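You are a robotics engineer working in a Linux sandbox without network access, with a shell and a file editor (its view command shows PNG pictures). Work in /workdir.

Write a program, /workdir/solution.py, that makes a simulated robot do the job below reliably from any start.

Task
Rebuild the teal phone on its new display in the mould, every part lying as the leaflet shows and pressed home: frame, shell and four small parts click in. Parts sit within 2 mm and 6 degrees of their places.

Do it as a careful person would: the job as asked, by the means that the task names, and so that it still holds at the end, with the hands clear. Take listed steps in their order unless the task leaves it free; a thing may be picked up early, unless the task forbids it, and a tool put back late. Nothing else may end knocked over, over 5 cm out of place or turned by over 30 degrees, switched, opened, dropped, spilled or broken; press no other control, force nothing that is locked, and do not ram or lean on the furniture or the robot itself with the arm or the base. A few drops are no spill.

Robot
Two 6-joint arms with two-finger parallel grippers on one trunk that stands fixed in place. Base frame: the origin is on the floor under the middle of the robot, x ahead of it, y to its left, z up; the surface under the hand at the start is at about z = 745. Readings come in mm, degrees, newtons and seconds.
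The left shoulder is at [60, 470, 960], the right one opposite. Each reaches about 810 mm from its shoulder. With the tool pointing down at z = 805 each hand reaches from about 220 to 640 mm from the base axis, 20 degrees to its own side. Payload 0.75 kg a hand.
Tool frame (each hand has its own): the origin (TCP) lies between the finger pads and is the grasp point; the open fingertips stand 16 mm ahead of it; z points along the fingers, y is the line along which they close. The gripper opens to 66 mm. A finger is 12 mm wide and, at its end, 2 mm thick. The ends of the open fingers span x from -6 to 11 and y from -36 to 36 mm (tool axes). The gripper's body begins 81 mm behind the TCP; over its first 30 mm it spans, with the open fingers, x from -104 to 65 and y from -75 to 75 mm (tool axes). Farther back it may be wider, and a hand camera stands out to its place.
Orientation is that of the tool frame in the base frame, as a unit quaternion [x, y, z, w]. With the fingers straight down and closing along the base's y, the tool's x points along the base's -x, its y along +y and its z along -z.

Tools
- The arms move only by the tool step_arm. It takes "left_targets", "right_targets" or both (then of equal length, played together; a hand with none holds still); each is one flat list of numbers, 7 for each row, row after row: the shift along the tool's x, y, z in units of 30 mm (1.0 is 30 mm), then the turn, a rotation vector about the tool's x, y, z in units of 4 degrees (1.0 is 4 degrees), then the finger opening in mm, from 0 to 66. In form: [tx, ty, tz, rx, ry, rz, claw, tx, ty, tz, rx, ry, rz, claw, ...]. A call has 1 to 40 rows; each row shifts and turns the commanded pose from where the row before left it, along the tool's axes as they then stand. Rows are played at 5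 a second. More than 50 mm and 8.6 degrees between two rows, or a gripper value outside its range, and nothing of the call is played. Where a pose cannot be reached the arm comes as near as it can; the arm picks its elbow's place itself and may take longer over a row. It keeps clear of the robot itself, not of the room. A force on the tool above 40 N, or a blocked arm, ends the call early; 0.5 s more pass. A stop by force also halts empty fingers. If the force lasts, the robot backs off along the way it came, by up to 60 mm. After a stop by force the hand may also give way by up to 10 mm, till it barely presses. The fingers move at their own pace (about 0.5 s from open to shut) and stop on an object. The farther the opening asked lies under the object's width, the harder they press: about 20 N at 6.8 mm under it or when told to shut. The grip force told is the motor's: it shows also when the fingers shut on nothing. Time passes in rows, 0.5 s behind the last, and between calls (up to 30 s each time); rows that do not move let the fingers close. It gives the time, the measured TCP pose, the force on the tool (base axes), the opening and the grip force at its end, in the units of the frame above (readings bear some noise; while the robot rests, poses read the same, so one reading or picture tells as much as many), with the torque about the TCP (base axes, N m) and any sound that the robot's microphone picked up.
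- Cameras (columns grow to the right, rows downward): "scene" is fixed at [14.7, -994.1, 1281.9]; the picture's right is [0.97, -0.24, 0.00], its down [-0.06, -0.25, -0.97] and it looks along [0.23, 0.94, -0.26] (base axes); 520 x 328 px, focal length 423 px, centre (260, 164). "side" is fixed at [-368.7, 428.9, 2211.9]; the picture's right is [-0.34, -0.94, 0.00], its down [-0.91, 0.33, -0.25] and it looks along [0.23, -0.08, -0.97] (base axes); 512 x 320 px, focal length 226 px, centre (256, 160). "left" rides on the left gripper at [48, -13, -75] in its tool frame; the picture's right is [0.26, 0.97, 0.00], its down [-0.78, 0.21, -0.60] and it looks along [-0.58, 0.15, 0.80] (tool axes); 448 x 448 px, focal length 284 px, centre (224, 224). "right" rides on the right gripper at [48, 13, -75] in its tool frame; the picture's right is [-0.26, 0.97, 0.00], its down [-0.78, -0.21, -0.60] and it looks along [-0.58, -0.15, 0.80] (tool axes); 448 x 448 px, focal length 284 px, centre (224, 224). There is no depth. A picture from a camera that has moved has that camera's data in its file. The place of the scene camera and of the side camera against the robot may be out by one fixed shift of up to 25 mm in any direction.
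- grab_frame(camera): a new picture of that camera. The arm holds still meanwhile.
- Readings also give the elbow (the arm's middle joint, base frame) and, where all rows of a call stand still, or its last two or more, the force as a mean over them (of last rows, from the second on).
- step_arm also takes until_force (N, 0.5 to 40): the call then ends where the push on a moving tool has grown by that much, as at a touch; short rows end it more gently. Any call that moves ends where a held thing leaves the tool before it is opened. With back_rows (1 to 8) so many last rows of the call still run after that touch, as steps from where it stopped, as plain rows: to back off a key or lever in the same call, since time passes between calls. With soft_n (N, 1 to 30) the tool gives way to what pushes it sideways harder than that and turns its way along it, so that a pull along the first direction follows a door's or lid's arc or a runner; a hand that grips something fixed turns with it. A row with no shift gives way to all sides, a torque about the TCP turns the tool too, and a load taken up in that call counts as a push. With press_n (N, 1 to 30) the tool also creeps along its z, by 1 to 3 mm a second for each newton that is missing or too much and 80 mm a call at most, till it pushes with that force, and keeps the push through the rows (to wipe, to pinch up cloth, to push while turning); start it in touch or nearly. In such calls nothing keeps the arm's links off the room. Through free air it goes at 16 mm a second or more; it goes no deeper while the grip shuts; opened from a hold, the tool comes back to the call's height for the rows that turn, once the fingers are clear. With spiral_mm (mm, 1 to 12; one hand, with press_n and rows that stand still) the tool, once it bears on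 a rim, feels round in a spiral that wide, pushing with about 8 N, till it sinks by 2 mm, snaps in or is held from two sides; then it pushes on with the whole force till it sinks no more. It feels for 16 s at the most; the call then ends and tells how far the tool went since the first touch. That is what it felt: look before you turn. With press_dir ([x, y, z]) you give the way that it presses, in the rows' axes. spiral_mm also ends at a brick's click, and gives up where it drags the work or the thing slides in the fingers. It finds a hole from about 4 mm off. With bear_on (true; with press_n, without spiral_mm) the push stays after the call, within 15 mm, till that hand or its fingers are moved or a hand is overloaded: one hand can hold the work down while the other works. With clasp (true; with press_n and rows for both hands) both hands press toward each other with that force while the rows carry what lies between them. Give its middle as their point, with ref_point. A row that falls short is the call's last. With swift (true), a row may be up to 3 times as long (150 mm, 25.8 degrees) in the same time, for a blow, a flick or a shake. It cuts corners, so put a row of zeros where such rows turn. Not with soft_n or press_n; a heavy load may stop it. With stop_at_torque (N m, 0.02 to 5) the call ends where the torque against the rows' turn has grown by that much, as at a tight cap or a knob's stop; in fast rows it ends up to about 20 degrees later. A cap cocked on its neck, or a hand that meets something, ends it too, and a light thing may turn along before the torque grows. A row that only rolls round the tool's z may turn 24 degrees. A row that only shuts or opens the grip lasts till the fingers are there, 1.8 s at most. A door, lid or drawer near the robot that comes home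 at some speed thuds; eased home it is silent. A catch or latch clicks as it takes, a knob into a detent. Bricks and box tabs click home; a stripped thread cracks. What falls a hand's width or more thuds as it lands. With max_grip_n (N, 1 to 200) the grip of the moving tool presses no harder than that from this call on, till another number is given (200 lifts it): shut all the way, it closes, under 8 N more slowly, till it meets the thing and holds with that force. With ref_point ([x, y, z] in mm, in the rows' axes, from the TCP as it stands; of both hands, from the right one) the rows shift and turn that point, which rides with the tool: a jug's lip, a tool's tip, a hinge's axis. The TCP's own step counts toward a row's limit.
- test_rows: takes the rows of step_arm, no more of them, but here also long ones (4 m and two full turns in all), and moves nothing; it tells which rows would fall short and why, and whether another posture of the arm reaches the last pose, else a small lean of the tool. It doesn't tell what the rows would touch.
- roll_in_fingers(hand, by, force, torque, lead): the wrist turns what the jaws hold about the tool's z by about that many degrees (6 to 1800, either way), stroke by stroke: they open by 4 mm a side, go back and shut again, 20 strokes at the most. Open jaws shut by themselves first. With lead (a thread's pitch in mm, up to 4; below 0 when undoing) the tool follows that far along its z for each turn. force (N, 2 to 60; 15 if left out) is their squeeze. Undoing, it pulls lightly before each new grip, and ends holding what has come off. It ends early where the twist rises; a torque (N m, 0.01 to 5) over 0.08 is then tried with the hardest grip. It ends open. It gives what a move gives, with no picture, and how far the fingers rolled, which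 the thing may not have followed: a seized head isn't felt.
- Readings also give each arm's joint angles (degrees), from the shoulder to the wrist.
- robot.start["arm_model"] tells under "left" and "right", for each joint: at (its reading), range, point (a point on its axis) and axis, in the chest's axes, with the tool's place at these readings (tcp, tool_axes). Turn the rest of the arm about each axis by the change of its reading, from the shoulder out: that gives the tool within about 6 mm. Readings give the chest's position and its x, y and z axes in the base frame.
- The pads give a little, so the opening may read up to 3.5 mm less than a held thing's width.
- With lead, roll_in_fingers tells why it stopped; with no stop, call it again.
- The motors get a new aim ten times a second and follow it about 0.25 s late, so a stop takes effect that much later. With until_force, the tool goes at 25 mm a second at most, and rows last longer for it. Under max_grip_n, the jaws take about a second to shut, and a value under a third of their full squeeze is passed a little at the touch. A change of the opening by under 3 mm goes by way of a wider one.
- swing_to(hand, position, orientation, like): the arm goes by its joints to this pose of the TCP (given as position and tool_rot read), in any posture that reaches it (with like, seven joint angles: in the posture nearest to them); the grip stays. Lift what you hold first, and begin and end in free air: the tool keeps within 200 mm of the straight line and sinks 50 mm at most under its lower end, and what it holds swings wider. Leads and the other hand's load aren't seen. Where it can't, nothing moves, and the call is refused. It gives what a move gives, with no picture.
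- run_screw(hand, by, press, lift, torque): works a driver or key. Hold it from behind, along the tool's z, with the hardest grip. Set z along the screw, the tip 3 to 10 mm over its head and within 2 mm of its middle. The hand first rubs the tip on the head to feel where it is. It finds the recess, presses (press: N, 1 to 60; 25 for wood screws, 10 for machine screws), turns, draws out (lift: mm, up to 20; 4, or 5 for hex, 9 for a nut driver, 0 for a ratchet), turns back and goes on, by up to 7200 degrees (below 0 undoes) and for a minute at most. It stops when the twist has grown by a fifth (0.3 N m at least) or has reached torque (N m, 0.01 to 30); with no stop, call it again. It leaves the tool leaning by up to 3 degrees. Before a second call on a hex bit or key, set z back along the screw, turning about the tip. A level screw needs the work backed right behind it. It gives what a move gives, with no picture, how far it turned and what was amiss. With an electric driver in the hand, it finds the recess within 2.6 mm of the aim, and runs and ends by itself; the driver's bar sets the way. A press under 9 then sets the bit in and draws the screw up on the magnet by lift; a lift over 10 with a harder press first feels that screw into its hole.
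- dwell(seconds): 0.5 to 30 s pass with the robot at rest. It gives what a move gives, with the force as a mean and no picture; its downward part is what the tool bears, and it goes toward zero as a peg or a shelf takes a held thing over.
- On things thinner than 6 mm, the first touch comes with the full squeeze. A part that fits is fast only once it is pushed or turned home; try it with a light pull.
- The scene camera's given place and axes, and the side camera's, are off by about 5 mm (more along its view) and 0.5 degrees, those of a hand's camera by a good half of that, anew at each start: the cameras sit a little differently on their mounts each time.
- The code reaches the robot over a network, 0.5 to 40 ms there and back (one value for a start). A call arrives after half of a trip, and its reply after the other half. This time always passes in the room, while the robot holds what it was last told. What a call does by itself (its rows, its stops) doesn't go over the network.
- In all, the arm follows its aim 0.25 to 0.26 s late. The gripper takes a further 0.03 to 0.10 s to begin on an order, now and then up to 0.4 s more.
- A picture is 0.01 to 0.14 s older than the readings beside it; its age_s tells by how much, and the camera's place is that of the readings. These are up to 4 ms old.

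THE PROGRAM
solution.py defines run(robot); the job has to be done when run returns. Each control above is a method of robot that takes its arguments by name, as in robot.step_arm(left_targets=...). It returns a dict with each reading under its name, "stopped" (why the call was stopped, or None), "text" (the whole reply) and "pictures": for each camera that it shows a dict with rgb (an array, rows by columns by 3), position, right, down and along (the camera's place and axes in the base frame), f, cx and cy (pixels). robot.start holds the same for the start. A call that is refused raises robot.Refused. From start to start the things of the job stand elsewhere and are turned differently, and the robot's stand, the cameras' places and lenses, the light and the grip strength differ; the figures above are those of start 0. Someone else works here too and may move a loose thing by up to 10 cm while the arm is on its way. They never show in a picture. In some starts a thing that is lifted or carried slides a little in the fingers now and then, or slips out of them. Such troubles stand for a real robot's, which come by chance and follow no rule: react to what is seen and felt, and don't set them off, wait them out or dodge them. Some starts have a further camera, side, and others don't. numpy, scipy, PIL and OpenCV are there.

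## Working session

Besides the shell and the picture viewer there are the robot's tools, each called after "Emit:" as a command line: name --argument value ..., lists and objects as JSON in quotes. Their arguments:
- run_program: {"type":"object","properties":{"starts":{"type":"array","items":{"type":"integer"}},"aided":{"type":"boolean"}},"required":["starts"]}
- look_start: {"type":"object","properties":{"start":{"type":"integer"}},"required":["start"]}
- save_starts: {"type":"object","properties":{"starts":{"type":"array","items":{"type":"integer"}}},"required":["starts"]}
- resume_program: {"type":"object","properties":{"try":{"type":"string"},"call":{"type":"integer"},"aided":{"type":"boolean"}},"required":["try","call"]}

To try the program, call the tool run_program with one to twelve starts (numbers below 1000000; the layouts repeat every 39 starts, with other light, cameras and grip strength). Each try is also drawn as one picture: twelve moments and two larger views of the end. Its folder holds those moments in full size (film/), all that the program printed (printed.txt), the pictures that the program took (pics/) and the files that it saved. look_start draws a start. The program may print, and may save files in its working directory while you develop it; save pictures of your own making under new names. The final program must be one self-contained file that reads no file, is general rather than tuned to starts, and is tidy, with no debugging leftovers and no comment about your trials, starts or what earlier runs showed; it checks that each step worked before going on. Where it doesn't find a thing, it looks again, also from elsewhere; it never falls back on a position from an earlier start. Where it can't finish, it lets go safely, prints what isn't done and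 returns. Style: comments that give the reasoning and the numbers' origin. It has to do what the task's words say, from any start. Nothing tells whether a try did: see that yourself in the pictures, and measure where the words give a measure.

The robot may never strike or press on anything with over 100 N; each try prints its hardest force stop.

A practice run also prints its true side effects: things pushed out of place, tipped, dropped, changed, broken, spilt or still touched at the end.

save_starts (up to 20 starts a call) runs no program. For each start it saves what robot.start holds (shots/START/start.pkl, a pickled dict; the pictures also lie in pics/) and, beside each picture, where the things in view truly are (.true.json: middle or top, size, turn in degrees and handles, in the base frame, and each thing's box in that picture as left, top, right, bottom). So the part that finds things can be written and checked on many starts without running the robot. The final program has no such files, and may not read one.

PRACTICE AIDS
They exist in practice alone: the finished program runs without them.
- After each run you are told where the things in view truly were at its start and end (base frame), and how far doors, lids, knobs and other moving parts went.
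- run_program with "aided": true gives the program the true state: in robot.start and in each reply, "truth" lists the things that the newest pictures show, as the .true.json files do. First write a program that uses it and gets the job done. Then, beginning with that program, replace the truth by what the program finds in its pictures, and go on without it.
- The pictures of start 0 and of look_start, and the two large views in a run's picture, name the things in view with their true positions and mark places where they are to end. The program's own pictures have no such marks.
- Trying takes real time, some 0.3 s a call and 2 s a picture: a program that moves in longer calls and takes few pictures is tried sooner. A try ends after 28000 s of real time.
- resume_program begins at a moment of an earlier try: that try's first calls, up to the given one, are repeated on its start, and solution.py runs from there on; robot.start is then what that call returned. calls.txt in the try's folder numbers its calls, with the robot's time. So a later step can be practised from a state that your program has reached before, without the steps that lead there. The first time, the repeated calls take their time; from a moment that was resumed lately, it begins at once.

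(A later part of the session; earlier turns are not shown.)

```bash
cd /workdir && cat src/h_job.py src/i_run.py
```

```text
# ---------------------------------------------------------------- the job

# The steps in the leaflet's order.
# host, at: what a part lies on, and where. yaw: 0 or 180 grips across its width, 90 along its length.
# depth: how far the fingertips stay over its underside (enough to clear the pockets' 1.1 mm rims, where it is thick enough).
# lead: the height over its place at which it meets its guides. stop: the height down to which it goes freely while held.
# reads: how high over its place it measures when it is home, since the camera finds rounded edges a little low.
Step = namedtuple('Step', 'part host at yaw depth lead stop reads clicks')
STEPS = [Step('display', 'mould', (0, 0, 23), 0, -1.4, 4.5, 0, -0.55, False),
         Step('frame', 'mould', (0, 0, 25.05), 0, -0.9, 3.5, 1.3, -0.8, True),
         Step('vib', 'frame', (-55.4, 18.6, 1.2), 180, 1.8, 1.1, 0, -0.55, False),
         Step('selfie', 'frame', (-55.4, -15, 1.5), 180, 1.7, 1.1, 0, -0.2, False),
         Step('ear', 'frame', (-55.4, 2.2, 1), 90, 1.7, 1.1, 0, 0.1, False),
         Step('main', 'frame', (-34.35, 0, 1), 180, -0.6, 3.5, 2, 0.05, False),
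         Step('shield', 'main', (-3, -9, 1.25), 180, 0.5, 1.8, 1.3, -0.05, True),
         Step('cam', 'main', (-5.1, 14.05, 1.1), 90, 1.4, 0.8, 0, -0.15, True),
         Step('charge', 'frame', (49.55, 2.1, 1.3), 0, 1.8, 3.2, 0, -0.15, False),
         Step('speaker', 'frame', (49.7, -18.5, 1.4), 90, 2, 1.1, 0, -0.1, True),
         Step('jack', 'frame', (52.3, 20.05, 1.3), 0, 2, 1.1, 0, -0.05, False),
         Step('batt', 'frame', (8.8, 0, 1.5), 0, 2, 1.1, 0, -0.3, False),
         Step('shell', 'frame', (0, 0, 1.5), 0, 2, 3, 1, -0.6, True),
         Step('glass', 'shell', (-39.5, 14, 6.55), 180, 1.1, 0.8, 0, -0.25, True)]

# Neither hand reaches both the module rest and the mould where they stand, so both are slid here for the work.
WORK = dict(mould=flat(285, -38, TABLE, -90), modules=flat(440, -280, TABLE, -90))
EXPECTED = dict(panels=(500, 340), mould=(530, 120), modules=(500, -130))  # where to look first

# The charging board's edges end too near the next pockets' rims, so it is held by the outer end of its socket.
SOCKET = Slab(7.3, -2.1, 5, 8.2, 0, 0.8, 3.35, METAL)
TURN = (40, -48)  # the leans, one way and the other, at which the gripper's body still clears the table by about 8 mm

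# tool: its pose in the part's axes. proper: whether the part can be put in its place while so held.
# over_table: how high the fingertips then are over the bare table, if that is what the part lies on.
Grasp = namedtuple('Grasp', 'tool width opening proper over_table')


def grasps(step, block):
    """The ways to grip a part from above, each with its drawback as a number and how far it may be raised."""
    slab = block.slab if block else SOCKET if step.part == 'charge' else SHAPES[step.part][0]
    depth = 0.4 * slab.z1 if block else step.depth
    for swivel, drawback in ((0, 0), (-180, 1), (90, 3), (-90, 3))[:2 if slab is SOCKET else 4]:
        yaw = step.yaw + swivel
        length, width = slab.plan[2:4][::-1 if yaw % 180 else 1]
        proper = swivel % 180 == 0 or REPEATS.get(step.part, 180) < 180
        for shift in (0, -0.23, 0.23):
            for gap in (6, 4.5) if slab is SOCKET else (12, 8, 6, 4.5):
                if width + gap < 68:
                    tool = gripping(flat(*slab.plan[:2], 0, yaw) @ flat(x=shift * length), 0, depth)
                    # The fingertips must catch at least the last 0.7 mm of the part's flank.
                    yield (Grasp(tool, width, min(width + gap, 66), proper and not block, depth - slab.z0),
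                           drawback + 6 * abs(shift) + 8 / gap + 3 * (not proper),
                           (1.95 if step.part == 'frame' else slab.z1) - 0.7 - depth)


@cache
def quarter_turns(slab, on_side):
    """The ways to grip a block with a leaning hand, each with the tool's pose that sets it down a quarter turned."""
    sides, height, ways = np.array(slab.plan[2:4]), slab.z1, []
    for yaw in (0,) if on_side else sorted((0, 180, 90, -90), key=lambda yaw: sides[::-1 if yaw % 180 else 1][0]):
        length, width = sides[::-1 if yaw % 180 else 1]
        # The fingertips are 10 mm wide. Their low corner goes this far short of the block's middle, so that the
        # pads still cover the middle, and the block hangs nearly down to the table when the other corner is the low one.
        short, lean = np.clip(0.55 * height, 1.5, 4), np.radians(TURN[0])
        tool = gripping(flat(yaw=yaw) @ flat(x=short - 5 * np.cos(lean)), 0, 5 * np.sin(lean), TURN[0])
        hanging = max(short + length / 2 - 5 * np.sin(np.radians(-TURN[1])), 5 * np.sin(np.radians(-TURN[1])))
        ways.append((Grasp(tool, width, width + 14, False, 0), gripping(flat(yaw=yaw), 0, hanging, TURN[1])))
    return ways


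class Job:
    def __init__(self, robot):
        self.bench, self.left, self.right = Bench(), Hand(robot, 'left'), Hand(robot, 'right')
        self.busy, self.done = None, []
        self.home = {}  # where each station that has been slid stood before
        self.arranged = False  # whether the mould and the module rest stand at their places of work
        self.gripped = None  # the held part's pose in the tool when it was gripped, or last seen to have slid
        self.proper = False  # whether the held part can be put in its place as it is held
        self.last = None  # where the part in work was last known to be
        self.misses = 0  # how often that part has been found beside or over its place
        self.trim = np.zeros(2)  # how far beside its place it is aimed, as these misses have taught
        self.mended = 0  # how many of the clips heard to spring open have been seen to

    def use(self, hand):
        """Only one hand is over the work at a time; the other waits far to its own side."""
        if self.busy not in (hand, None):
            self.busy.travel(pose((330, -420 * self.busy.mirror, 950), DOWN))
        self.busy = hand
        return hand

    def persist(self, action, *arguments, tries=4):
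        """Repeat an action that meets with trouble, each time from free air."""
        for tries_left in range(tries - 1, -1, -1):
            try:
                return action(*arguments)
            except Trouble as trouble:
                log('TROUBLE', action.__name__, trouble)
                self.back_off()
                if not tries_left:
                    raise Stuck(str(trouble)) from None

    def back_off(self):
        hand = self.busy
        with suppress(Trouble):
            if not hand.part and hand.opening > hand.grip + 3:  # it still grips the mould, or a part that it was about to lift
                hand.fingers(hand.opening + 10)
        with suppress(Trouble):
            hand.swing(flat(z=max(15, TABLE + 70 - hand.tip[2])) @ hand.pose)

    def calibrate(self, hand):
        """Learn how the camera sits on the hand from the fingers, against a background that shows them well."""
        for x, y in ((350, 400), (430, 330), (330, 250)):
            self.use(hand).swing(pose((x, -y * hand.mirror, 950), DOWN))
            views = []
            for opening in (40, 66):
                hand.fingers(opening)
                views.append(hand.look())
            if hand.calibrate(views) > 0.75:
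                return

    def find(self, hand, station):
        """Locate a station anew, and note if someone has moved it from its place of work."""
        before = hand.place.get(station, flat(*EXPECTED[station]))
        self.bench.locate(self.use(hand), station, before[:2, 3], EXPECTED[station])
        if station in WORK and norm((hand.place[station] - before)[:2, 3]) > 35:
            self.arranged = False
            self.left.unsure.add('mould')

    def prepare(self):
        for hand in (self.right, self.left):
            self.persist(self.calibrate, hand)
        for hand, station in ((self.left, 'panels'), (self.right, 'modules')):
            self.persist(self.find, hand, station)
        self.left.unsure.add('mould')

    def arrange(self):
        """Bring the module rest and the mould to their places of work."""
        self.bring(self.right, 'modules', WORK['modules'], 20)
        self.bring(self.left, 'mould', WORK['mould'], 12)
        self.right.place['mould'] = self.left.place['mould']
        self.right.loosen('mould', 15, 6, 3)
        self.right.unsure.add('mould')
        self.arranged = True

    def bring(self, hand, station, goal, tolerance):
        """Slide a station until it stands within so many mm, and degrees, of goal."""
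        if station in hand.unsure:
            self.find(hand, station)
        for _ in range(3):
            off = inv(goal) @ hand.place[station]
            if max(norm(off[:2, 3]), abs(yaw_of(off))) > tolerance:
                self.slide(hand, station, goal)

    def slide(self, hand, station, goal):
        """Slide a station over the table: a rest by the fingertips' friction on a bare spot, the heavier mould gripped."""
        if station != 'mould':
            handle, yaw, span = ((48, -52, 4.3), 90, 0) if station == 'modules' else ((0, -45, 4.1), 90, 0)
        elif 'display' in self.done:  # by the uppermost panel alone: squeezing the stack would spring its clips
            handle, yaw, span = (-20, 0, 28.5 if 'shell' in self.done else 23), 0, 59
        else:
            handle, yaw, span = (-20, 0, 17.5), 0, 44

        def tool(place, lean):
            return gripping(place @ flat(*handle), yaw, 0, lean)

        start = self.use(hand).place[station]
        goal = flat(*goal[:2, 3], start[2, 3], yaw_of(goal))
        lean = max(range(-40, 41, 5), key=lambda a: min(30, *(hand.spare(tool(p, a)) for p in (start, goal))) - abs(a) / 10)
        hand.grip = opening = min(span + 14, 66) if span else 30
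        hand.travel(hand.above(tool(start, lean), 40))
        self.bench.confirm(hand, station)
        start = hand.place[station]
        self.home.setdefault(station, start)
        hand.run_in(tool(start, lean), 20)
        self.bench.confirm(hand, station)
        start, clicks = hand.place[station], self.clicks()
        left = hand.creep(tool(start, lean), 0 if span else -3)
        hand.relax()
        log('slide', station, lean, left)
        if left > (2 if span else 4):
            raise Trouble(f'something is in the way on the {NAMES[station]}')
        hand.unsure.add(station)
        if span:
            hand.fingers(0)
            if abs(hand.opening - span) > 3:
                hand.fingers(opening)
                raise Trouble('the mould was not gripped')
        hand.haul(flat(*goal[:2, 3], start[2, 3], yaw_of(goal)) @ inv(start), 2 if span else 4)
        if self.clicks() < clicks:
            log('SPRUNG')
            hand.push(9)
            hand.relax()
        hand.fingers(opening)
        hand.rise(40)
        self.bench.locate(hand, station, goal[:2, 3], start[:2, 3])
        log('now', station, hand.place[station][:3, 3], yaw_of(hand.place[station]), hand.bias)

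    def seat(self, step):
        """A part's place in the mould's axes."""
        return self.bench.parts['mould'].get(step.host, np.eye(4)) @ flat(*step.at)

    def offset(self, step):
        """The pose of a part on the mould in the axes of its place."""
        return inv(self.seat(step)) @ self.bench.parts['mould'][step.part]

    def is_near_seat(self, step):
        if step.part not in self.bench.parts['mould'] or step.part in self.bench.blocks:
            return False
        off = self.offset(step)
        return norm(off[:3, 3]) < 5 and abs(wrap(yaw_of(off), REPEATS.get(step.part, 360))) < 12

    def choose_grasp(self, hand, step, place, relief):
        """The best grasp for which the fingers have room, raised as far as the ground demands; None if there is none."""
        # A small part propped on its pocket's rim is gripped as deep as if it were home, or its low side would slip out.
        choices, propped = [], radius(step.part) < 14 and self.is_near_seat(step)
        sink = np.clip(self.offset(step)[2, 3], 0, 1) if propped else 0
        for grasp, drawback, headroom in grasps(step, self.bench.blocks.get(step.part)):
            lift = max(-sink, -relief.room(place @ grasp.tool, grasp.opening, grasp.width))
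            if lift < headroom and hand.spare(place @ grasp.tool) > 10:
                over_table = grasp.over_table + lift if relief.is_on_table(place) else None
                choices.append((drawback + 2 * lift, grasp._replace(tool=flat(z=lift) @ grasp.tool, over_table=over_table)))
        return min(choices, key=lambda choice: choice[0])[1] if choices else None

    def choose_turn(self, hand, block, place, relief, margin):
        """A quarter turn for a block on the bare table, if there is room and reach for one with so many mm to spare."""
        for grasp, release in quarter_turns(block.slab, block.on_side) if relief.is_on_table(place) else ():
            if all(relief.is_free(tool, grasp.opening, margin) and hand.spare(tool) > 15 + 2 * margin
                   for tool in (place @ grasp.tool, place @ release)):
                return grasp, release
        return None

    def fetch(self, hand, step):
        """Bring a part from wherever it lies to just over its place, or else one stage nearer to that."""
        bench, part = self.bench, step.part
        lying, block = bench.parts[bench.station_of(part)], bench.blocks.get(part)
        if radius(part) < 14 and tilt_of(lying[part]) < (25 if self.is_near_seat(step) else 12):  # the fingers will square it
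            lying[part] = level(lying[part])
        if self.is_near_seat(step) and self.aside(step) < 2.5:
            self.trim = np.clip(self.trim - 0.35 * self.offset(step)[:2, 3], -0.6, 0.6)
            log('AGAIN', part, self.trim)
        place, relief = bench.pose_of(hand, part), bench.relief(hand, part)
        self.last = place
        quarter = block and self.choose_turn(hand, block, place, relief, 3)
        if quarter:
            return self.turn_over(hand, part, place, *quarter)
        grasp = self.choose_grasp(hand, step, place, relief)
        log('grasp', part, *(() if grasp is None else (carry(grasp.tool, TIP), yaw_of(grasp.tool), *grasp[1:])))
        clearings = (spot for spot in relief.clearings(part, place, 12) if hand.spare(gripping(spot, 0)) > 15)
        if not grasp:
            goals = (spot for spot in clearings if spot[2, 3] < corners(part, place)[:, 2].min() + 2)
        elif grasp.proper:
            goals = iter([hand.place['mould'] @ self.seat(step)])
        elif block:
            yaws = sorted(range(-180, 180, 15), key=lambda yaw: abs(wrap(yaw - yaw_of(place))))
            goals = (goal for spot in islice(clearings, 0, None, 3) if relief.is_on_table(spot)
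                     for goal in (flat(*spot[:3, 3], yaw) for yaw in yaws)
                     if self.choose_turn(hand, block, goal, relief, 10) and hand.spare(goal @ grasp.tool) > 25)
        else:
            goals = (spot for spot in clearings if hand.spare(spot @ grasp.tool) > 15)
< truncated lines 260-376 >
...them and its pitch are as it lay.
        off = twist(inv(hand.tool) @ goal()) * (1, 0, 1, 0, 1, 0)
        hand.part, hand.held, hand.span = part, untwist(off) @ inv(grasp.tool), hand.opening
        self.gripped, self.proper = hand.held, grasp.proper
        del lying[part]
        bench.combed.clear()
        log('gripped', hand.opening - grasp.width, off[::2])
        hand.rise(9)

    def convey(self, hand, goal, route, relief):
        """Carry the held part along a route, 8 mm over whatever lies beneath, so that a slip is only a short fall."""
        start = hand.tool @ hand.held
        waist, *_, wrist = hand.joints(goal @ inv(hand.held)) - hand.joints(hand.tool)
        swivel = waist - wrist + wrap(yaw_of(goal) - yaw_of(start) - waist + wrist)  # the way round that the wrist allows
        count = 4 * int(np.ceil(max(length_of(route) / 20, abs(swivel) / 12, 1))) + 1
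        places = [flat(*point, 0, yaw_of(start) + swivel * k) for point, k in zip(along(route, count), np.linspace(0, 1, count))]
        ground = [relief.under(hand.part, place, 8).max() for place in places]
        for k in range(0, count, 4):
            place = flat(z=max(ground[max(k - 4, 0):k + 5]) + 8) @ places[k]
            hand.go(place @ inv(hand.held))
            hop(self, hand, k, count, place)

    def check_grip(self, hand, view):
        """See in a picture taken at the mould how the held part sits in the fingers."""
        tool = inv(hand.place['mould']) @ hand.tool
        axes = np.kron(np.eye(2), self.gripped[:3, :3].T)
        (firm, as_gripped), (slid, as_slid) = (
            self.bench.measure([view], 'mould', hand.part, tool @ self.gripped, axes @ leeway @ axes.T)
            for leeway in (spread(0.3, 0.1, 0.2, 0.3, 1, 0.3), spread(3, 0.1, 2, 0.3, 6, 0.3)))
        # A looser fit always gains a few edge points by chance; only a clear gain means that the part has slid (down).
        if as_slid.share > 0.5 and as_slid.count > 1.3 * as_gripped.count + 4 and (slid - tool @ self.gripped)[2, 3] < 1:
            hand.held = self.gripped = inv(tool) @ slid
            log('SLID', hand.part)
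        elif as_gripped.share > 0.5:
            hand.held = inv(tool) @ firm

    def put(self, hand, step):
        """Set the held part into its place. A landing is good to about 0.5 mm, so it may take a few."""
        def goal(height=0):
            return hand.place['mould'] @ self.seat(step) @ flat(*self.trim, height) @ inv(hand.held)

        def miss():
            return (inv(goal() @ hand.held) @ hand.tool @ hand.held)[:3, 3]

        clicks = self.clicks()
        hand.travel(hand.above(goal(step.lead), 26), TABLE + 40, 25)
        for tries_left in range(4, -1, -1):
            self.check_grip(hand, self.bench.confirm(hand, 'mould'))
            hand.run_in(goal(step.lead), 14)
            self.check_grip(hand, self.bench.confirm(hand, 'mould'))
            hand.creep(goal(step.lead))
            log('at lead', step.part, miss(), hand.bearing())
            if self.clicks() == clicks:
                hand.creep(goal(), -1, False)
            log('down', miss(), hand.bearing())
            hand.relax()
            log('relaxed', miss(), hand.bearing())
            self.check_grip(hand, self.bench.watch(hand, 'mould')[0])
            aside, high = np.abs(miss()[:2]).max(), miss()[2] - step.stop
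            log('seen', miss(), truth(step.part))
            if self.clicks() > clicks or aside < 0.4 or aside < 1 and high < 0.6 or not tries_left:
                break
            hand.rise(24)
        hand.part = None
        hand.fingers(hand.span + 7)
        log('opened', hand.opening - hand.span)
        self.bench.parts['mould'][step.part] = self.seat(step)
        hand.rise(22)

    def clicks(self):
        """How many clips hold, by ear."""
        return sum(hand.snaps - hand.pops for hand in (self.left, self.right))

    def inspect(self, hand, step):
        """Measure a part in the mould from four sides, as flatly as reach allows. Tells whether it is home."""
        lying, seat, tools, views = self.bench.parts['mould'], hand.place['mould'] @ self.seat(step), [], []
        for yaw in (0, 90, 180, 270):
            leaning = (gripping(seat, yaw, 0, lean) @ flat(12, 0, -22 - radius(step.part) / 2) for lean in (-24, -16, -8, 0))
            tools += islice((tool for tool in leaning if hand.spare(tool) > 25
                             and on_mat(carry(tool, fingers_and_body(66, 66)), -OVERHANG).all()), 1)
        hand.grip, wrist = 66, hand.joints(hand.tool)[5]
        for tool in sorted(tools, key=lambda tool: -wrist * hand.joints(tool)[5]):
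            hand.travel(tool, TABLE + 45)
            views.append(self.bench.confirm(hand, 'mould', self.bench.corners_of(hand, step.part)))
        lying.pop(step.part)
        if lying:
            self.bench.follow_phone(views)
        seat = lying[step.part] = self.seat(step)
        at, fit = self.bench.measure(views, 'mould', step.part, seat, PROPPED)
        if fit.share < 0.4:
            raise Astray(hand.place['mould'] @ seat)
        lying[step.part] = flat(z=-step.reads) @ at
        log('INSPECT', step.part, fit.share, twist(inv(seat) @ at), self.aside(step), len(views), truth(step.part))
        # Propped on a rim, its middle is 0.55 mm high, and on its clips 1.1 mm; the measure is good to about 0.1 mm.
        # If it keeps measuring just too high, it is the measure that is off.
        limit = (0.55 if step.clicks else 0.32) + 0.05 * max(self.misses - 4, 0)
        home = self.offset(step)[2, 3] + 0.4 * max(self.aside(step) - 0.65, 0) < limit
        if home:
            lying[step.part] = flat(*at[:2, 3], seat[2, 3], yaw_of(at))
        return home

    def aside(self, step):
        """How far a part's corners lie beside their places."""
        return np.abs((corners(step.part, self.offset(step)) - corners(step.part, np.eye(4)))[:, :2]).max()

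    def press(self, hand, step, most):
        """Press on a part's middle with the shut fingertips. More than some 10 N would spring a clip again."""
        top = max(slab.z1 for slab in SHAPES[step.part] if not slab.wall and norm(slab.plan[:2]) < 1)
        goal = gripping(level(self.bench.pose_of(hand, step.part)), step.yaw - 180, top)
        hand.travel(hand.above(goal, 28), TABLE + 45)
        hand.fingers(0)
        hand.run_in(goal, 10)
        sounds = hand.sounds
        hand.creep(goal, -3)
        log('touch', step.part, hand.tip - carry(goal, TIP), hand.bearing())
        if hand.sounds == sounds:
            hand.push(most)
        hand.relax()
        hand.rise(22)

    def nudge(self, hand, step):
        """Shove a propped part off its pocket's rim, by closing the fingers lightly round its place. Tells if they had room."""
        body, off, relief = SHAPES[step.part][0], self.offset(step)[:2, 3], self.bench.relief(hand, step.part)
        axis = np.abs(off).argmax()
        width, way = body.plan[2 + axis], -np.sign(off) * (np.arange(2) == axis)

        def goal(yaw):  # a little beyond the place, where the pocket's far wall stops the part
            return gripping(hand.place['mould'] @ self.seat(step) @ flat(*0.25 * way), yaw, step.depth)

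        choices = [(yaw, width + gap) for gap in (11, 9, 7, 6) for yaw in (step.yaw, step.yaw - 90, step.yaw + 90, step.yaw - 180)
                   if (yaw % 180 == 0) == axis and abs(off[axis]) + 1.3 < gap / 2 and width + gap < 66
                   and relief.room(goal(yaw), width + gap, width) > 0 and hand.spare(goal(yaw)) > 25]
        if not choices or not 0 < step.depth < body.z1 or abs(off[1 - axis]) > 2.5:
            return False
        yaw, hand.grip = opening = choices[0]
        hand.travel(hand.above(goal(yaw), 28), TABLE + 45)
        for _ in range(3):
            self.bench.confirm(hand, 'mould')
            hand.run_in(goal(yaw), 14)
            self.bench.confirm(hand, 'mould')
            left = hand.creep(goal(yaw), 0.15)
            hand.relax()
            beyond = (hand.tip - carry(goal(yaw), TIP)) @ hand.place['mould'][:3, :2] @ way
            log('NUDGE', step.part, way, opening, left, beyond)
            if left < 0.8 and -0.35 < beyond < 0.6:
                hand.fingers(width - 1)
                log('pinched', hand.opening - width)
                hand.fingers(width + 5)
                break
            hand.rise(24)
        hand.rise(22)
        return True

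    def settle(self, hand, step, clicks):
        """See whether a part at its place is home, pressing it if it has clips, until so many clips hold."""
        for presses in range(1 + 3 * step.clicks):
            if presses:
                self.press(hand, step, 6.5 + 1.2 * presses)
            home, clipped = self.inspect(hand, step), step.clicks and self.clicks() >= clicks
            # A clipped part can't be taken out again. And a click may have been cancelled out by another clip's springing.
            if clipped and presses or home and (clipped or presses == 3 * step.clicks):
                at = self.bench.parts['mould'][step.part]
                self.bench.parts['mould'][step.part] = flat(*at[:2, 3], self.seat(step)[2, 3], yaw_of(at))
                return True
            if not (home or clipped) and self.aside(step) > (0.7 if presses else 1.5):
                break
        self.misses += 1
        return False

    def mend(self, hand):
        """A clip has been heard to spring open: press the panels again, and any small part that stands high."""
        pops, clipped = self.left.pops + self.right.pops, [step for step in STEPS if step.clicks and self.is_near_seat(step)]
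        for step in clipped[-2:] if 'glass' in self.done else clipped[-1:] if 'shell' in self.done else clipped:
            with suppress(Astray):
                if self.clicks() < len(clipped) and (radius(step.part) > 50 or not self.inspect(hand, step)):
                    log('MEND', step.part)
                    self.press(hand, step, 8)
        self.mended = pops

    def search(self, hand, part):
        """Find a part that has gone astray, and list it with the nearest station. Gives the hand that can reach it."""
        bench, other = self.bench, self.left if hand is self.right else self.right
        if bench.seek(hand, part, self.last, 9.5) or bench.comb(hand, part, self.last):
            return hand
        if bench.comb(self.use(other), part, self.last):
            return other
        if bench.seek(self.use(hand), part, self.last, 1):
            return hand
        raise Stuck(f'the {NAMES[part]} was not found')

    def fit(self, step):
        """Do one step of the leaflet, and see that it is done."""
        bench, part = self.bench, step.part
        hand = self.left if part in WAITING['panels'] else self.right
        clicks, troubles = self.clicks() + step.clicks, 0
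        self.misses, self.trim, bench.finds, bench.combed = 0, np.zeros(2), [], set()
        for _ in range(50):
            try:
                if not self.arranged and not hand.part:
                    self.arrange()
                elif self.use(hand).unsure:
                    self.find(hand, min(hand.unsure))
                elif hand.part and (troubles > 2 or not self.proper or not self.arranged):
                    self.set_aside(hand)
                elif hand.part:
                    self.put(hand, step)
                elif self.mended < self.left.pops + self.right.pops:
                    self.mend(hand)
                elif part in self.done:
                    break
                elif not bench.station_of(part):
                    hand = self.search(hand, part)
                elif self.is_near_seat(step) and self.settle(hand, step, clicks):
                    self.done.append(part)
                elif not (self.is_near_seat(step) and self.misses % 3 and self.nudge(hand, step)):
                    self.reach_for(hand, step)
                    self.fetch(hand, step)
                    troubles = 0
            except Trouble as trouble:
                log('TROUBLE', part, type(trouble).__name__, trouble.args[0][:3, 3] if isinstance(trouble, Astray) else trouble)
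                troubles += 1
                if isinstance(trouble, Astray):
                    self.last = trouble.args[0]
                stray = bench.finds and not hand.part and part not in self.done
                if isinstance(trouble, Astray) or troubles > 2 and stray:  # it may be a false find
                    troubles = 0
                    for lying in bench.parts.values():
                        lying.pop(part, None)
                self.back_off()
        if part not in self.done:
            raise Stuck(f'the {NAMES[part]} could not be fitted')

    def reach_for(self, hand, step):
        """Get ready to fetch a part: pull its rest nearer if need be, and look at the mould, which a panel will hide."""
        station, lying = self.bench.station_of(step.part), self.bench.pose_of(hand, step.part)
        short = 60 - hand.spare(gripping(level(lying), step.yaw, 30))
        if short > 5 and station == 'panels' and self.bench.parts[station][step.part][2, 3] > 3:
            self.slide(hand, station, flat(*-(short + 15) * hand.outward(lying[:3, 3])) @ hand.place[station])
        if step.part in ('display', 'shell', 'glass') and station != 'mould':
            hand.travel(hand.above(gripping(hand.place['mould'] @ self.seat(step), step.yaw), 60), TABLE + 80)
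            self.bench.confirm(hand, 'mould')

    def finish(self):
        """Let go of whatever is held, slide the stations back to where they stood, and take the hands clear."""
        if self.busy.part:
            with suppress(Trouble, Stuck):
                self.set_aside(self.busy)
        for station, hand in (('panels', self.left), ('mould', self.left), ('modules', self.right)):
            if station in self.home:
                home = self.home[station]  # at the very end of the arm's reach, it stops a little short
                short = np.clip(norm((home[:3, 3] - hand.shoulder)[:2]) - 600, 0, 20)
                try:
                    self.persist(self.bring, hand, station, flat(*-short * hand.outward(home[:3, 3])) @ home, 22)
                except Stuck as reason:
                    print(f'Not done: the {NAMES[station]} is not back at its place ({reason}).')
        with suppress(Stuck):
            self.persist(self.use, None)


def run(robot):
    job = Job(robot)
    try:
        job.prepare()
        for step in STEPS:
            job.fit(step)
    except Stuck as reason:
        missing = ', '.join(NAMES[step.part] for step in STEPS if step.part not in job.done)
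        print(f'Stopped, because {reason}. Not done: {missing}.')
    job.finish()
    if len(job.done) == len(STEPS):
        sprung = job.clicks() < sum(step.clicks for step in STEPS)
        print('Not done: a clip has sprung open again.' if sprung else 'The phone is rebuilt.')
```

```bash
cd /workdir && sed -n 255,385p src/h_job.py
```

```text
            goals = (goal for spot in islice(clearings, 0, None, 3) if relief.is_on_table(spot)
                     for goal in (flat(*spot[:3, 3], yaw) for yaw in yaws)
                     if self.choose_turn(hand, block, goal, relief, 10) and hand.spare(goal @ grasp.tool) > 25)
        else:
            goals = (spot for spot in clearings if hand.spare(spot @ grasp.tool) > 15)
        goal = next(goals, None)
        if goal is None:
            raise Stuck('there is no room on the table')
        log('goal', goal[:3, 3], yaw_of(goal))
        route = relief.route(part, place, goal, hand.shoulder)
        bench.survey(hand, part, route)
        if not grasp:
            return self.pull_clear(hand, part, place, goal)
        self.pick(hand, part, grasp)
        self.convey(hand, goal, route, relief)
        if not grasp.proper:
            self.lay_down(hand, goal @ inv(hand.held))

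    def turn_over(self, hand, part, place, grasp, release):
        """Turn a part by a quarter where it lies: from its back onto its side, or from there face up."""
        log('turn', part, place[:3, 3], yaw_of(place), yaw_of(grasp.tool), hand.joints(place @ grasp.tool), hand.joints(place @ release))
        self.bench.survey(hand, part, np.array([place[:2, 3]] * 2))
        self.pick(hand, part, grasp)
        hand.travel(hand.above(place @ release, 24), TABLE + 35)
        self.lay_down(hand, place @ release)

    def pull_clear(self, hand, part, place, goal):
        """Slide a part that can't be gripped a little way towards a clearing, with the fingertips on its lower side."""
        body = SHAPES[part][0]
        downhill = -place[2, :2] / (norm(place[2, :2]) + 0.03)
        spot = carry(place, np.r_[0.3 * downhill * body.plan[2:4], body.z1])
        yaws = np.arange(-180, 180, 15)
        points = np.array([carry(gripping(flat(*spot), yaw), fingers_and_body(0, 0)) for yaw in yaws])
        room = np.minimum(points[..., 2] - self.bench.relief(hand, part).at(points), 3).sum(1)
        touch = gripping(flat(*spot), max(zip(room, yaws), key=lambda one: one[0] + min(hand.spare(gripping(flat(*spot), one[1])), 60))[1])
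        hand.travel(hand.above(touch, 30), TABLE + 45)
        hand.fingers(0)
        hand.run_in(touch, 14)
        left, way = hand.creep(touch, -4), (goal - place)[:2, 3]
        log('pull', part, hand.tip - spot, hand.bearing(), way)
        hand.relax()
        if abs(left) < 3:  # else it isn't the part that the fingertips are on
            place = flat(*way * min(1, 30 / norm(way))) @ place
            hand.haul(flat(*way * min(1, 30 / norm(way))), 3)
        hand.rise(30)
        raise Astray(place)

    def lay_down(self, hand, tool):
        """Set the held part on level ground, with the tool about so posed, to be gripped anew."""
        hand.go(hand.above(tool, 24))
        hand.run_in(tool, 12)
        left = hand.creep(tool, -4)
        log('laid', left, hand.free, hand.bearing())
        hand.relax()
        part, place, hand.part = hand.part, hand.tool @ hand.held, None
        hand.fingers(hand.opening + 12)
        hand.rise(30)
        if part in self.bench.blocks:
            place = place @ self.bench.blocks[part].inside
        # On its side, a part is hard to find and to tell front from back, so what is known of it is best kept.
        if not (60 < tilt_of(place) < 120 and self.bench.verify(hand, part, place)):
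            raise Astray(place)

    def set_aside(self, hand):
        """Lay a part that can't be put in its place on a clearing, however it sits in the fingers."""
        relief, near = self.bench.relief(hand, None), flat(*-80 * hand.outward(hand.tip)) @ level(hand.tool @ hand.held)
        for spot in relief.clearings(hand.part, near, 12):
            tool = gripping(flat(*spot[:3, 3]), yaw_of(hand.tool) + 180, 2)
            if spot[2, 3] < relief.table + 6 and hand.spare(tool) > 25:
                hand.travel(hand.above(tool, 24), TABLE + 50, 25)
                return self.lay_down(hand, tool)
        raise Stuck('there is no room on the table')

    def pick(self, hand, part, grasp):
        bench = self.bench
        station = bench.station_of(part)
        lying = bench.parts[station]

        def goal():
            return bench.pose_of(hand, part) @ grasp.tool

        def check(doubted=False):
            view, known = bench.watch(hand, station, bench.corners_of(hand, part) if doubted else None)
            wide = doubted and grasp.over_table is not None  # away from the stations, the hand knows less well where it is
            at, fit = bench.measure([view], station, part, lying[part], LYING * (1 + 3 * wide), (14,) * wide + (7, 3, 2))
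            if fit.share > 0.3:
                lying[part] = at
            # A stray may hardly show against what it lies on; then the grip will tell.
            if not bench.finds and not known and fit.share < 0.6:
                hand.unsure.add(station)
                raise Trouble(f'the {NAMES[station]} is not where it was')
            if not bench.finds and fit.share <= 0.3:
                raise Astray(bench.pose_of(hand, part))

        hand.grip = grasp.opening
        hand.travel(hand.above(goal(), 28), TABLE + 45, max_grip_n=200)
        check(True)
        hand.run_in(goal(), 14)
        check()
        if grasp.over_table is not None:  # the table's height is known to only 1.5 mm, so it is felt for
            higher = hand.creep(goal(), -grasp.over_table - 3.5) + grasp.over_table
            log('felt', higher, hand.free, hand.bearing())
            lying[part] = flat(z=np.clip(higher, -3, 3)) @ lying[part]
            if grasp.over_table > 0.5:
                hand.relax()
                hand.rise(24)
                hand.run_in(goal(), 14)
            check()
        left = hand.creep(goal(), 0.15)
        if hand.bearing() < 2.5 or left > 2.5:  # else the fingertips are on what the part lies on, and best stay there
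            hand.relax()
        log('at part', part, twist(inv(goal()) @ hand.tool), left, hand.bearing())
        hand.fingers(0, 8)
        if hand.bearing() > 0:
            hand.relax()
        if not -2.5 < hand.opening - grasp.width < 1.5:
            log('MISSED', hand.opening)
            hand.fingers(grasp.opening)
            hand.rise(30)
            raise Astray(bench.pose_of(hand, part))
        bench.watch(hand, station, bench.corners_of(hand, part))
        # The fingers centre and square the part; only its place along them and its pitch are as it lay.
        off = twist(inv(hand.tool) @ goal()) * (1, 0, 1, 0, 1, 0)
        hand.part, hand.held, hand.span = part, untwist(off) @ inv(grasp.tool), hand.opening
        self.gripped, self.proper = hand.held, grasp.proper
        del lying[part]
        bench.combed.clear()
        log('gripped', hand.opening - grasp.width, off[::2])
        hand.rise(9)

    def convey(self, hand, goal, route, relief):
```

```bash
cd /workdir && cat src/a_base.py src/b_arm.py src/c_model.py src/d_things.py
```

```text
import copy
from collections import namedtuple
from contextlib import suppress
from functools import cache
from itertools import islice

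import cv2
import numpy as np
from scipy.sparse import coo_matrix, csgraph
from scipy.spatial.transform import Rotation

# ---------------------------------------------------------------- poses (4x4 matrices, mm and degrees)


def turn(vector):
    return Rotation.from_rotvec(vector, degrees=True).as_matrix()


def turn_of(matrix):
    return Rotation.from_matrix(matrix[:3, :3]).as_rotvec(degrees=True)


def pose(position=(0, 0, 0), axes=np.eye(3)):
    out = np.eye(4)
    out[:3, :3], out[:3, 3] = axes, position
    return out


def flat(x=0, y=0, z=0, yaw=0):
    return pose((x, y, z), turn((0, 0, yaw)))


def inv(p):
    return pose(-p[:3, :3].T @ p[:3, 3], p[:3, :3].T)


def carry(p, points):
    return np.asarray(points, float) @ p[:3, :3].T + p[:3, 3]


def twist(p):
    """A small pose as six numbers: shift and rotation vector."""
    return np.r_[p[:3, 3], turn_of(p)]


def untwist(six):
    return pose(six[:3], turn(six[3:]))


def yaw_of(p):
    return np.degrees(np.arctan2(p[1, 0], p[0, 0]))


def tilt_of(p):
    return np.degrees(np.arccos(np.clip(p[2, 2], -1, 1)))


def level(place):
    return flat(*place[:3, 3], yaw_of(place))


def wrap(angle, period=360):
    return (angle + period / 2) % period - period / 2


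norm = np.linalg.norm

# ---------------------------------------------------------------- the arms

# Link lengths and joint ranges as robot.start['arm_model'] gives them; all joints are counted as on the right arm.
UPPER_ARM, FOREARM, HAND = np.array([59.55, 0, 300]), 300, 199.7
LOWEST, HIGHEST = np.array([-175, -104, 2, -175, -105, -175]), np.array([175, 70, 178, 175, 126, 175])
STIFFNESS = np.array([1.5, 4.6, 3.9, 0.3, 0.8, 0.2])  # N m for each degree that a joint trails its command
STICTION = np.array([0.13, 0.87, 0.3, 0.1, 0.15, 0.15])  # degrees that its command must lead before a joint turns
DOWN = turn((0, 180, 0))


class Trouble(Exception):
    """A step can't be finished as planned."""


class Astray(Trouble):
    """The part in work has slipped or isn't where it was; the argument is its last known pose."""


class Stuck(Exception):
    """A step can't be finished at all."""


class Arm:
    """One arm as its readings tell it, and the pose it was last commanded to."""

    def __init__(self, robot, side):
        self.robot, self.side = robot, side
        self.mirror = 1 if side == 'right' else -1
        self.shoulder = np.array(robot.start['chest position']) + (60, -470 * self.mirror, 0)
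        self.grip, self.snaps, self.pops = 66, 0, 0  # how often a clip has been heard to take, and to spring open
        self.part = self.held = self.span = None  # the part in the fingers, its pose in the tool, and the opening then
        self.note(robot.start)
        self.command = self.pose

    def note(self, reply):
        name = self.side + '_'
        self.pose = pose(reply[name + 'position'], Rotation.from_quat(reply[name + 'tool_rot']).as_matrix())
        self.force, self.opening = np.array(reply[name + 'contact_force']), reply[name + 'opening']
        self.listen(reply)

    def listen(self, reply):
        heard = ' '.join(line for line in reply['text'].split('\n') if line.startswith('heard'))
        self.snaps, self.pops = self.snaps + heard.count('snap'), self.pops + heard.count('pop')

    @property
    def sounds(self):
        return self.snaps + self.pops

    def order(self, control, **arguments):
        """Make a move, take in the reply, and raise what went wrong."""
        try:
            reply = control(**arguments)
        except self.robot.Refused as refusal:
            self.command = self.pose
            raise Trouble(str(refusal)) from None
        self.note(reply)
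        stopped = reply.get('stopped') or ''
        if stopped:
            self.command = self.pose
        if self.part and ('left the tool' in stopped or self.opening < self.span - 2.5):
            self.part = None
            raise Astray(self.pose @ self.held)
        if stopped and 'left the tool' not in stopped:
            raise Trouble(stopped)

    def forward(self, joints):
        """The tool's pose at these joint angles."""
        upper = pose(self.shoulder, turn((0, 0, joints[0])) @ turn((0, joints[1], 0)))
        wrist = pose((0, 0, FOREARM), Rotation.from_euler('ZYZ', joints[3:], degrees=True).as_matrix())
        return upper @ pose(UPPER_ARM, turn((0, joints[2], 0))) @ wrist @ flat(z=HAND)

    def gearing(self, joints, point):
        """How the tool shifts at this point, and turns, for a degree of each joint."""
        back = inv(self.forward(joints)) @ pose(point)
        return np.array([twist(pose(-point) @ self.forward(joints + k) @ back) * 100 for k in np.eye(6) / 100]).T

    def joints(self, tool):
        """Joint angles for a tool pose, elbow up."""
        wrist = tool[:3, 3] - HAND * tool[:3, 2] - self.shoulder
        upper, crank = norm(UPPER_ARM), np.arctan2(UPPER_ARM[0], UPPER_ARM[2])
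        cosine = (wrist @ wrist - upper ** 2 - FOREARM ** 2) / (2 * upper * FOREARM)
        if cosine > 1:
            raise Trouble('out of reach')
        bend = np.arccos(cosine)
        rise = np.arctan2(norm(wrist[:2]), wrist[2]) - np.arctan2(FOREARM * np.sin(bend), upper + FOREARM * cosine)
        waist, shoulder, elbow = np.degrees([np.arctan2(wrist[1], wrist[0]), rise - crank, bend + crank])
        forearm = turn((0, 0, waist)) @ turn((0, shoulder + elbow, 0))
        return np.r_[waist, shoulder, elbow, Rotation.from_matrix(forearm.T @ tool[:3, :3]).as_euler('ZYZ', degrees=True)]

    def weightless(self, joints):
        """The command that holds the joints at these angles with no help from their friction."""
        upper, fore, hand = np.sin(np.radians([joints[1] + 11, joints[1] + joints[2], joints[1] + joints[2] + joints[4]]))
        return joints - (0, 1.6 * upper, 0.42 * fore, 0, 0.3 * hand, 0)  # degrees that each link sags when level

    def spare(self, tool):
        """How far (mm) the wrist stays within the arm's stretch; small too where a joint nears its end."""
        stretch = norm(UPPER_ARM) + FOREARM - norm(tool[:3, 3] - HAND * tool[:3, 2] - self.shoulder)
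        if stretch <= 0:
            return stretch
        joints = self.joints(tool)
        return min(stretch, 4 * min((joints - LOWEST).min(), (HIGHEST - joints).min(), joints[4] - 8))

    def outward(self, point):
        """The level direction from the shoulder to a point."""
        way = (point - self.shoulder) * (1, 1, 0)
        return way / norm(way)

    def play(self, poses, **options):
        """Command these poses, a row each."""
        rows = []
        for step in poses:
            rows += [*twist(inv(self.command) @ step) / (30, 30, 30, 4, 4, 4), self.grip]
            self.command = step
        for k in range(0, len(rows), 7 * 40):
            self.order(self.robot.step_arm, **{self.side + '_targets': [float(x) for x in rows[k:k + 7 * 40]]}, **options)

    def line(self, goal, pace=45):
        """Rows along a straight line from the present command, at most pace mm and 7 degrees each."""
        start = self.command
        change, wrist = inv(start) @ goal, self.joints(goal)[5] - self.joints(start)[5]
        roll = np.degrees(np.arctan2(change[1, 0] - change[0, 1], change[0, 0] + change[1, 1]))
        roll = wrist + wrap(roll - wrist)  # the way round that keeps the last joint in its range
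        shift, tilt = goal[:3, 3] - start[:3, 3], turn_of(goal @ flat(yaw=-roll) @ inv(start))
        count = int(np.ceil(max(norm(shift) / pace, (norm(tilt) + abs(roll)) / 7.5, 1)))
        return [pose(start[:3, 3] + shift * k, turn(tilt * k) @ start[:3, :3] @ turn((0, 0, roll * k)))
                for k in np.arange(1, count + 1) / count]

    def swing(self, goal):
        """Go to a pose by the joints. This hits their angles several times more exactly than rows do."""
        like = np.insert(self.joints(goal) * (self.mirror, 1, 1, self.mirror, 1, self.mirror), 2, 0)
        self.command = goal
        self.order(self.robot.swing_to, hand=self.side, position=goal[:3, 3].tolist(), like=like.tolist(),
                   orientation=Rotation.from_matrix(goal[:3, :3]).as_quat().tolist())
# ---------------------------------------------------------------- shapes


def outline(x, y, length, width, radius, spacing=None):
    """Points round a rounded rectangle, anticlockwise, with their outward normals.

    Without spacing these are the polygon's corners; with it, evenly spread samples of its edge."""
    radius = min(radius, length / 2, width / 2)
    half = np.array([length / 2 - radius, width / 2 - radius])
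    corners = half * np.array([[1, 1], [-1, 1], [-1, -1], [1, -1], [1, 1]])
    points, normals = [], []
    for k in range(4):
        if spacing:
            arc = round(radius * np.pi / 2 / spacing + 0.2)
            side = round(norm(corners[k + 1] - corners[k]) / spacing)
            angles = k + (np.arange(arc) + 0.5) / max(arc, 1)
            steps = (np.arange(side) + 1) / (side + 1)
        else:
            angles, steps = k + np.linspace(0, 1, 6 if radius else 1), []
        for angle, step in [(a, 0) for a in angles] + [(k + 1, s) for s in steps]:
            normal = np.array([np.cos(angle * np.pi / 2), np.sin(angle * np.pi / 2)])
            points.append(corners[k] + step * (corners[k + 1] - corners[k]) + radius * normal)
            normals.append(normal)
    return np.reshape(points, (-1, 2)) + (x, y), np.reshape(normals, (-1, 2))


def lifted(points, z):
    return np.c_[points, np.full(len(points), float(z))]


def lattice(length, width, spacing):
    """Points spread evenly over a rectangle round the origin."""
    x, y = ((np.arange(n) + 0.5) / n * side - side / 2 for side in (length, width) for n in [max(1, round(side / spacing))])
    return np.stack(np.meshgrid(x, y, indexing='ij'), -1).reshape(-1, 2)


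class Slab:
    """An upright block with a rounded-rectangle plan; with wall it is a rim round a pocket.

    edges names the edges that are crisp enough to measure on: t(op), f(oot), i(nner top), j (inner foot)."""

    def __init__(self, x, y, length, width, radius, z0, z1, top, side=None, wall=0, edges='t'):
        self.plan, self.z0, self.z1, self.wall, self.edges = (x, y, length, width, radius), z0, z1, wall, edges
        self.top, self.side = top, side or tuple(0.55 * c for c in top)
        inner = (x, y, length - 2 * wall, width - 2 * wall, max(radius - wall, 0.01 * radius))
        outer = outline(*self.plan)[0]
        self.corners, self.radius = np.r_[lifted(outer, z0), lifted(outer, z1)], np.hypot(length, width) / 2
        self.lids, self.flanks = [lifted(outer, z1)], []
        rings = [outer]
        if wall:
            hole = outline(*inner)[0]
            rings.append(hole[::-1])
            self.lids = [lifted([outer[k - 1], outer[k], hole[k], hole[k - 1]], z1) for k in range(len(outer))]
        if z1 > z0:
            self.flanks = [np.r_[lifted([r[k - 1], r[k]], z0), lifted([r[k], r[k - 1]], z1)]
                           for r in rings for k in range(len(r))]
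        spacing = np.clip((length + width) / 30, 1.2, 3)
        samples = [np.zeros((0, 7))]
        for kind in edges:
            points, normals = outline(*(inner if kind in 'ij' else self.plan), spacing)
            normals = -normals if kind in 'ij' else normals
            foot = kind in 'fj'
            samples.append(np.c_[lifted(points, z0 if foot else z1), lifted(normals, 0), np.full(len(points), foot)])
        self.samples = np.concatenate(samples)

    def covers(self, points):
        x, y, length, width, radius = self.plan
        beyond = np.abs(points - (x, y)) - (length / 2 - radius, width / 2 - radius)
        distance = norm(np.maximum(beyond, 0), axis=-1) + np.minimum(beyond.max(-1), 0) - radius
        return (distance <= 0) & (distance > -(self.wall or np.inf))


GREEN, BLUE, BEIGE = (74, 115, 71), (90, 120, 145), (160, 154, 138)
METAL, GREY, DARK, BLACK = (170, 172, 170), (130, 132, 132), (54, 55, 55), (25, 25, 25)
RED, ORANGE, YELLOW, GOLD, TEAL = (132, 48, 43), (168, 105, 56), (192, 155, 48), (165, 138, 68), (44, 98, 104)
BOARD, NAVY, PALE, IVORY = (51, 90, 60), (50, 62, 102), (170, 173, 172), (185, 184, 167)


def mark(x, y, length, width, z, colour, radius=0, edges='t'):
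    return Slab(x, y, length, width, radius, z, z, colour, edges=edges)


def disc(x, y, diameter, z, colour, edges='t'):
    return mark(x, y, diameter, diameter, z, colour, diameter / 2, edges)


SHAPES = dict(
    display=[Slab(0, 0, 128.2, 59, 7.1, 0, 1.3, BLACK, BLACK, edges='f'), mark(0, 0, 125.9, 56.4, 1.3, METAL, 5.7),
             mark(6, -4, 72.4, 8, 1.3, ORANGE), mark(51.3, 1, 18.2, 38.2, 1.3, (215, 140, 95)),
             mark(-33.2, -4, 6, 10.2, 1.3, YELLOW), mark(51.7, 10.1, 9, 12.1, 1.3, (70, 120, 170))],
    frame=[Slab(0, 0, 128.1, 59, 7, 0, 0.9, BLACK, BLACK), mark(0, 0, 120.1, 52.3, 0.9, GREY, 1),
           mark(8.2, 0, 55.6, 52, 0.9, PALE, edges=''), mark(48.2, 0, 24.8, 52.4, 0.9, DARK),
           mark(-34.85, -9.1, 12, 13.1, 0.9, ORANGE), mark(-33.6, 18.35, 4.75, 5.15, 0.9, (160, 142, 40)),
           mark(8.5, 10.45, 36.2, 5.3, 0.9, (200, 204, 208)), mark(8.5, -10.45, 36.2, 5.3, 0.9, (200, 204, 208)),
           Slab(0, 0, 125.2, 55.85, 4.8, 0.9, 1.95, BLACK, BLACK, wall=1.7, edges='i')],
    shell=[Slab(0, 0, 127.9, 59, 7.1, 0, 6, TEAL, edges='tf'), disc(-39.5, 0.1, 4.1, 6, IVORY),
           disc(-39.5, 14, 13.7, 7.15, DARK)],
    vib=[Slab(0, 0, 8.3, 8.3, 4.15, 0, 3.3, METAL), disc(0, 0, 6.2, 3.7, (49, 85, 145))],
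    ear=[Slab(0, 0, 6.6, 13.5, 0, 0, 2.85, METAL), mark(0, 0, 4, 10.9, 3.4, RED)],
    selfie=[Slab(0, 0, 8.1, 8.1, 0, 0, 2.85, (45, 45, 45)), disc(0, 0, 3, 4.6, (30, 36, 56))],
    jack=[Slab(0, 0, 13.5, 6.45, 0, 0, 4, IVORY, (150, 150, 135)), mark(5.55, 0, 2.35, 5.9, 4, DARK)],
    cam=[Slab(0, 0, 11, 11, 0, 0, 2.85, GOLD), Slab(0, 0, 8.15, 8.15, 4.075, 2.85, 4, (50, 50, 52), BLACK)],
    shield=[Slab(0, 0, 17.3, 25.2, 0, 0, 2, METAL), mark(0, 0, 11.95, 19.95, 2.35, ORANGE)],
    speaker=[Slab(0, 0, 18.9, 13, 0, 0, 4.2, (45, 45, 45)), mark(0, 0, 13, 9, 4.2, METAL)],
    glass=[Slab(0, 0, 12, 12, 6, 0, 2.45, METAL), disc(0, 0, 10.6, 2.6, BLACK)],
    main=[Slab(0, 0, 27.8, 50.1, 0, 0, 1, BOARD, edges='tf'),
          disc(9.95, 21.05, 5.3, 1, (205, 180, 110)), disc(9.95, -21.05, 5.3, 1, (205, 180, 110)),
          disc(9.95, 21.05, 2.4, 1, DARK, ''), disc(9.95, -21.05, 2.4, 1, DARK, ''),
          Slab(-5.1, 14.05, 14.1, 14.1, 0, 1, 1.3, (140, 145, 120), wall=1.4, edges='ti'),
          Slab(10.2, 0, 3.2, 11.8, 0, 1, 2.4, DARK), Slab(-3, -9, 14.4, 22.25, 0, 1, 2.25, METAL),
          mark(-3.1, -3.5, 12.1, 9, 2.4, DARK), mark(-3.1, -14.2, 12.1, 9.45, 2.4, DARK)],
    charge=[Slab(0, 0, 19.9, 21.9, 0, 0, 0.8, NAVY, edges='tf'),
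            disc(-6, 7.1, 5.6, 0.8, (190, 165, 105)), disc(-6, -6.9, 5.6, 0.8, (190, 165, 105)),
            disc(-6, 7.1, 2.6, 0.8, DARK, ''), disc(-6, -6.9, 2.6, 0.8, DARK, ''),
            Slab(0.2, 6.6, 3.4, 3.1, 0, 0.8, 1.7, GOLD), Slab(6.35, -2.1, 6.7, 8.2, 0, 0.8, 3.35, METAL)],
    batt=[Slab(0, 0, 52.9, 43.2, 0, 0, 4.55, (50, 50, 50)), mark(-22.5, 0, 7.3, 41.5, 4.55, YELLOW)],
    modules=[Slab(0, 0, 206, 204, 6, 0, 4.25, BLUE, edges='tf')],
    panels=[Slab(0, 0, 150, 262, 6, 0, 4.05, BEIGE, edges='tf')],
    mould=[Slab(0, 0, 176, 106, 6, 0, 13.6, METAL, (60, 85, 55)), Slab(0, 0, 116.2, 44.1, 0, 13.6, 22, RED, (35, 18, 15))],
)

# Where the parts wait on their rests (the rests' own axes); all lie on pedestals whose tops are 13 mm up.
WAITING = dict(
    panels=dict(display=(0, -90), frame=(0, 0), shell=(0, 90)),
    modules=dict(vib=(-78, -78), ear=(-32, -78), selfie=(14, -78), jack=(66, -78), cam=(-78, -22), shield=(-26, -22),
                 speaker=(28, -22), glass=(80, -22), main=(-72, 56), charge=(-16, 56), batt=(58, 56)),
    mould={})
STATIONS = list(WAITING)
PEDESTAL, TABLE = 13, 745
MAT = np.array([(215, -430), (660, 620)])  # the free table: from its near edge to the leaflet, and to the next bench
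OVERHANG = np.array([42, 25])  # how far the gripper's body may stand out over that; the robot's platform begins at x = 165

# Pedestals and posts are not measured on: they only hide things and stand in the way.
SHAPES['modules'] += [Slab(*at, *((18.5, 16.5) if part == 'shield' else np.multiply(SHAPES[part][0].plan[2:4], 0.8)),
                           0, 4.2, PEDESTAL, BLUE, edges='') for part, at in WAITING['modules'].items()]
SHAPES['panels'] += [Slab(x, y, 8, 44, 0, 4.05, PEDESTAL, BEIGE, edges='')
                     for _, y in WAITING['panels'].values() for x in (-46, 46)]
SHAPES['posts'] = [Slab(x * i, y * j, *size, 0, 13.6, 27.5, GREY, edges='')
                   for x, y, *size in ((50, 33, 12, 6), (67.4, 16, 6, 12)) for i in (-1, 1) for j in (-1, 1)]


# Turns after which a part looks the same again.
REPEATS = dict(vib=1, glass=1, selfie=90, cam=90, ear=180, shield=180, speaker=180)


def corners(part, place):
    return carry(place, np.concatenate([slab.corners for slab in SHAPES[part]]))


def radius(thing):
    return SHAPES[thing][0].radius


def half_size(part):
    """Half the sides of the box round a part."""
    return np.r_[SHAPES[part][0].plan[2:4], max(slab.z1 for slab in SHAPES[part])] / 2


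def on_mat(points, margin=0):
    return np.all((points[..., :2] > MAT[0] + margin) & (points[..., :2] < MAT[1] - margin), -1)


def mat_points(spacing, place, margin=0):
    """Points all over the free table, the nearest to a place first."""
    points = MAT.mean(0) + lattice(*MAT[1] - MAT[0] - 2 * margin, spacing)
    return points[np.argsort(norm(points - place[:2, 3], axis=1))]


# A part that doesn't lie face up, as a plain block. inside: the part's pose in it; on its side, its face looks along x.
Block = namedtuple('Block', 'slab on_side inside')


def as_block(part, place):
    """The block for a part that lies so, and the block's upright pose."""
    body, half, face = SHAPES[part][0], half_size(part), place[:3, 2]
    middle, on_side = carry(place, half * (0, 0, 1)), face[2] > -0.7
    if on_side:
        k = np.abs(place[2, :2]).argmax()
        up = (0, 0, 1) - face[2] * face if body.plan[4] else place[:3, k] * place[2, k]  # a disc stands any way round
        axes, half = np.c_[face, np.cross(up, face) / norm(up), up / norm(up)], half[[2, 1 - k, k]]
    else:
        axes = place[:3, :3] * (1, -1, -1)
    slab = Slab(0, 0, *2 * half[:2], 0 if on_side else body.plan[4], 0, 2 * half[2], body.top)
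    upright = pose(middle, axes) @ flat(z=-half[2])
    return Block(slab, on_side, inv(upright) @ place), upright
```

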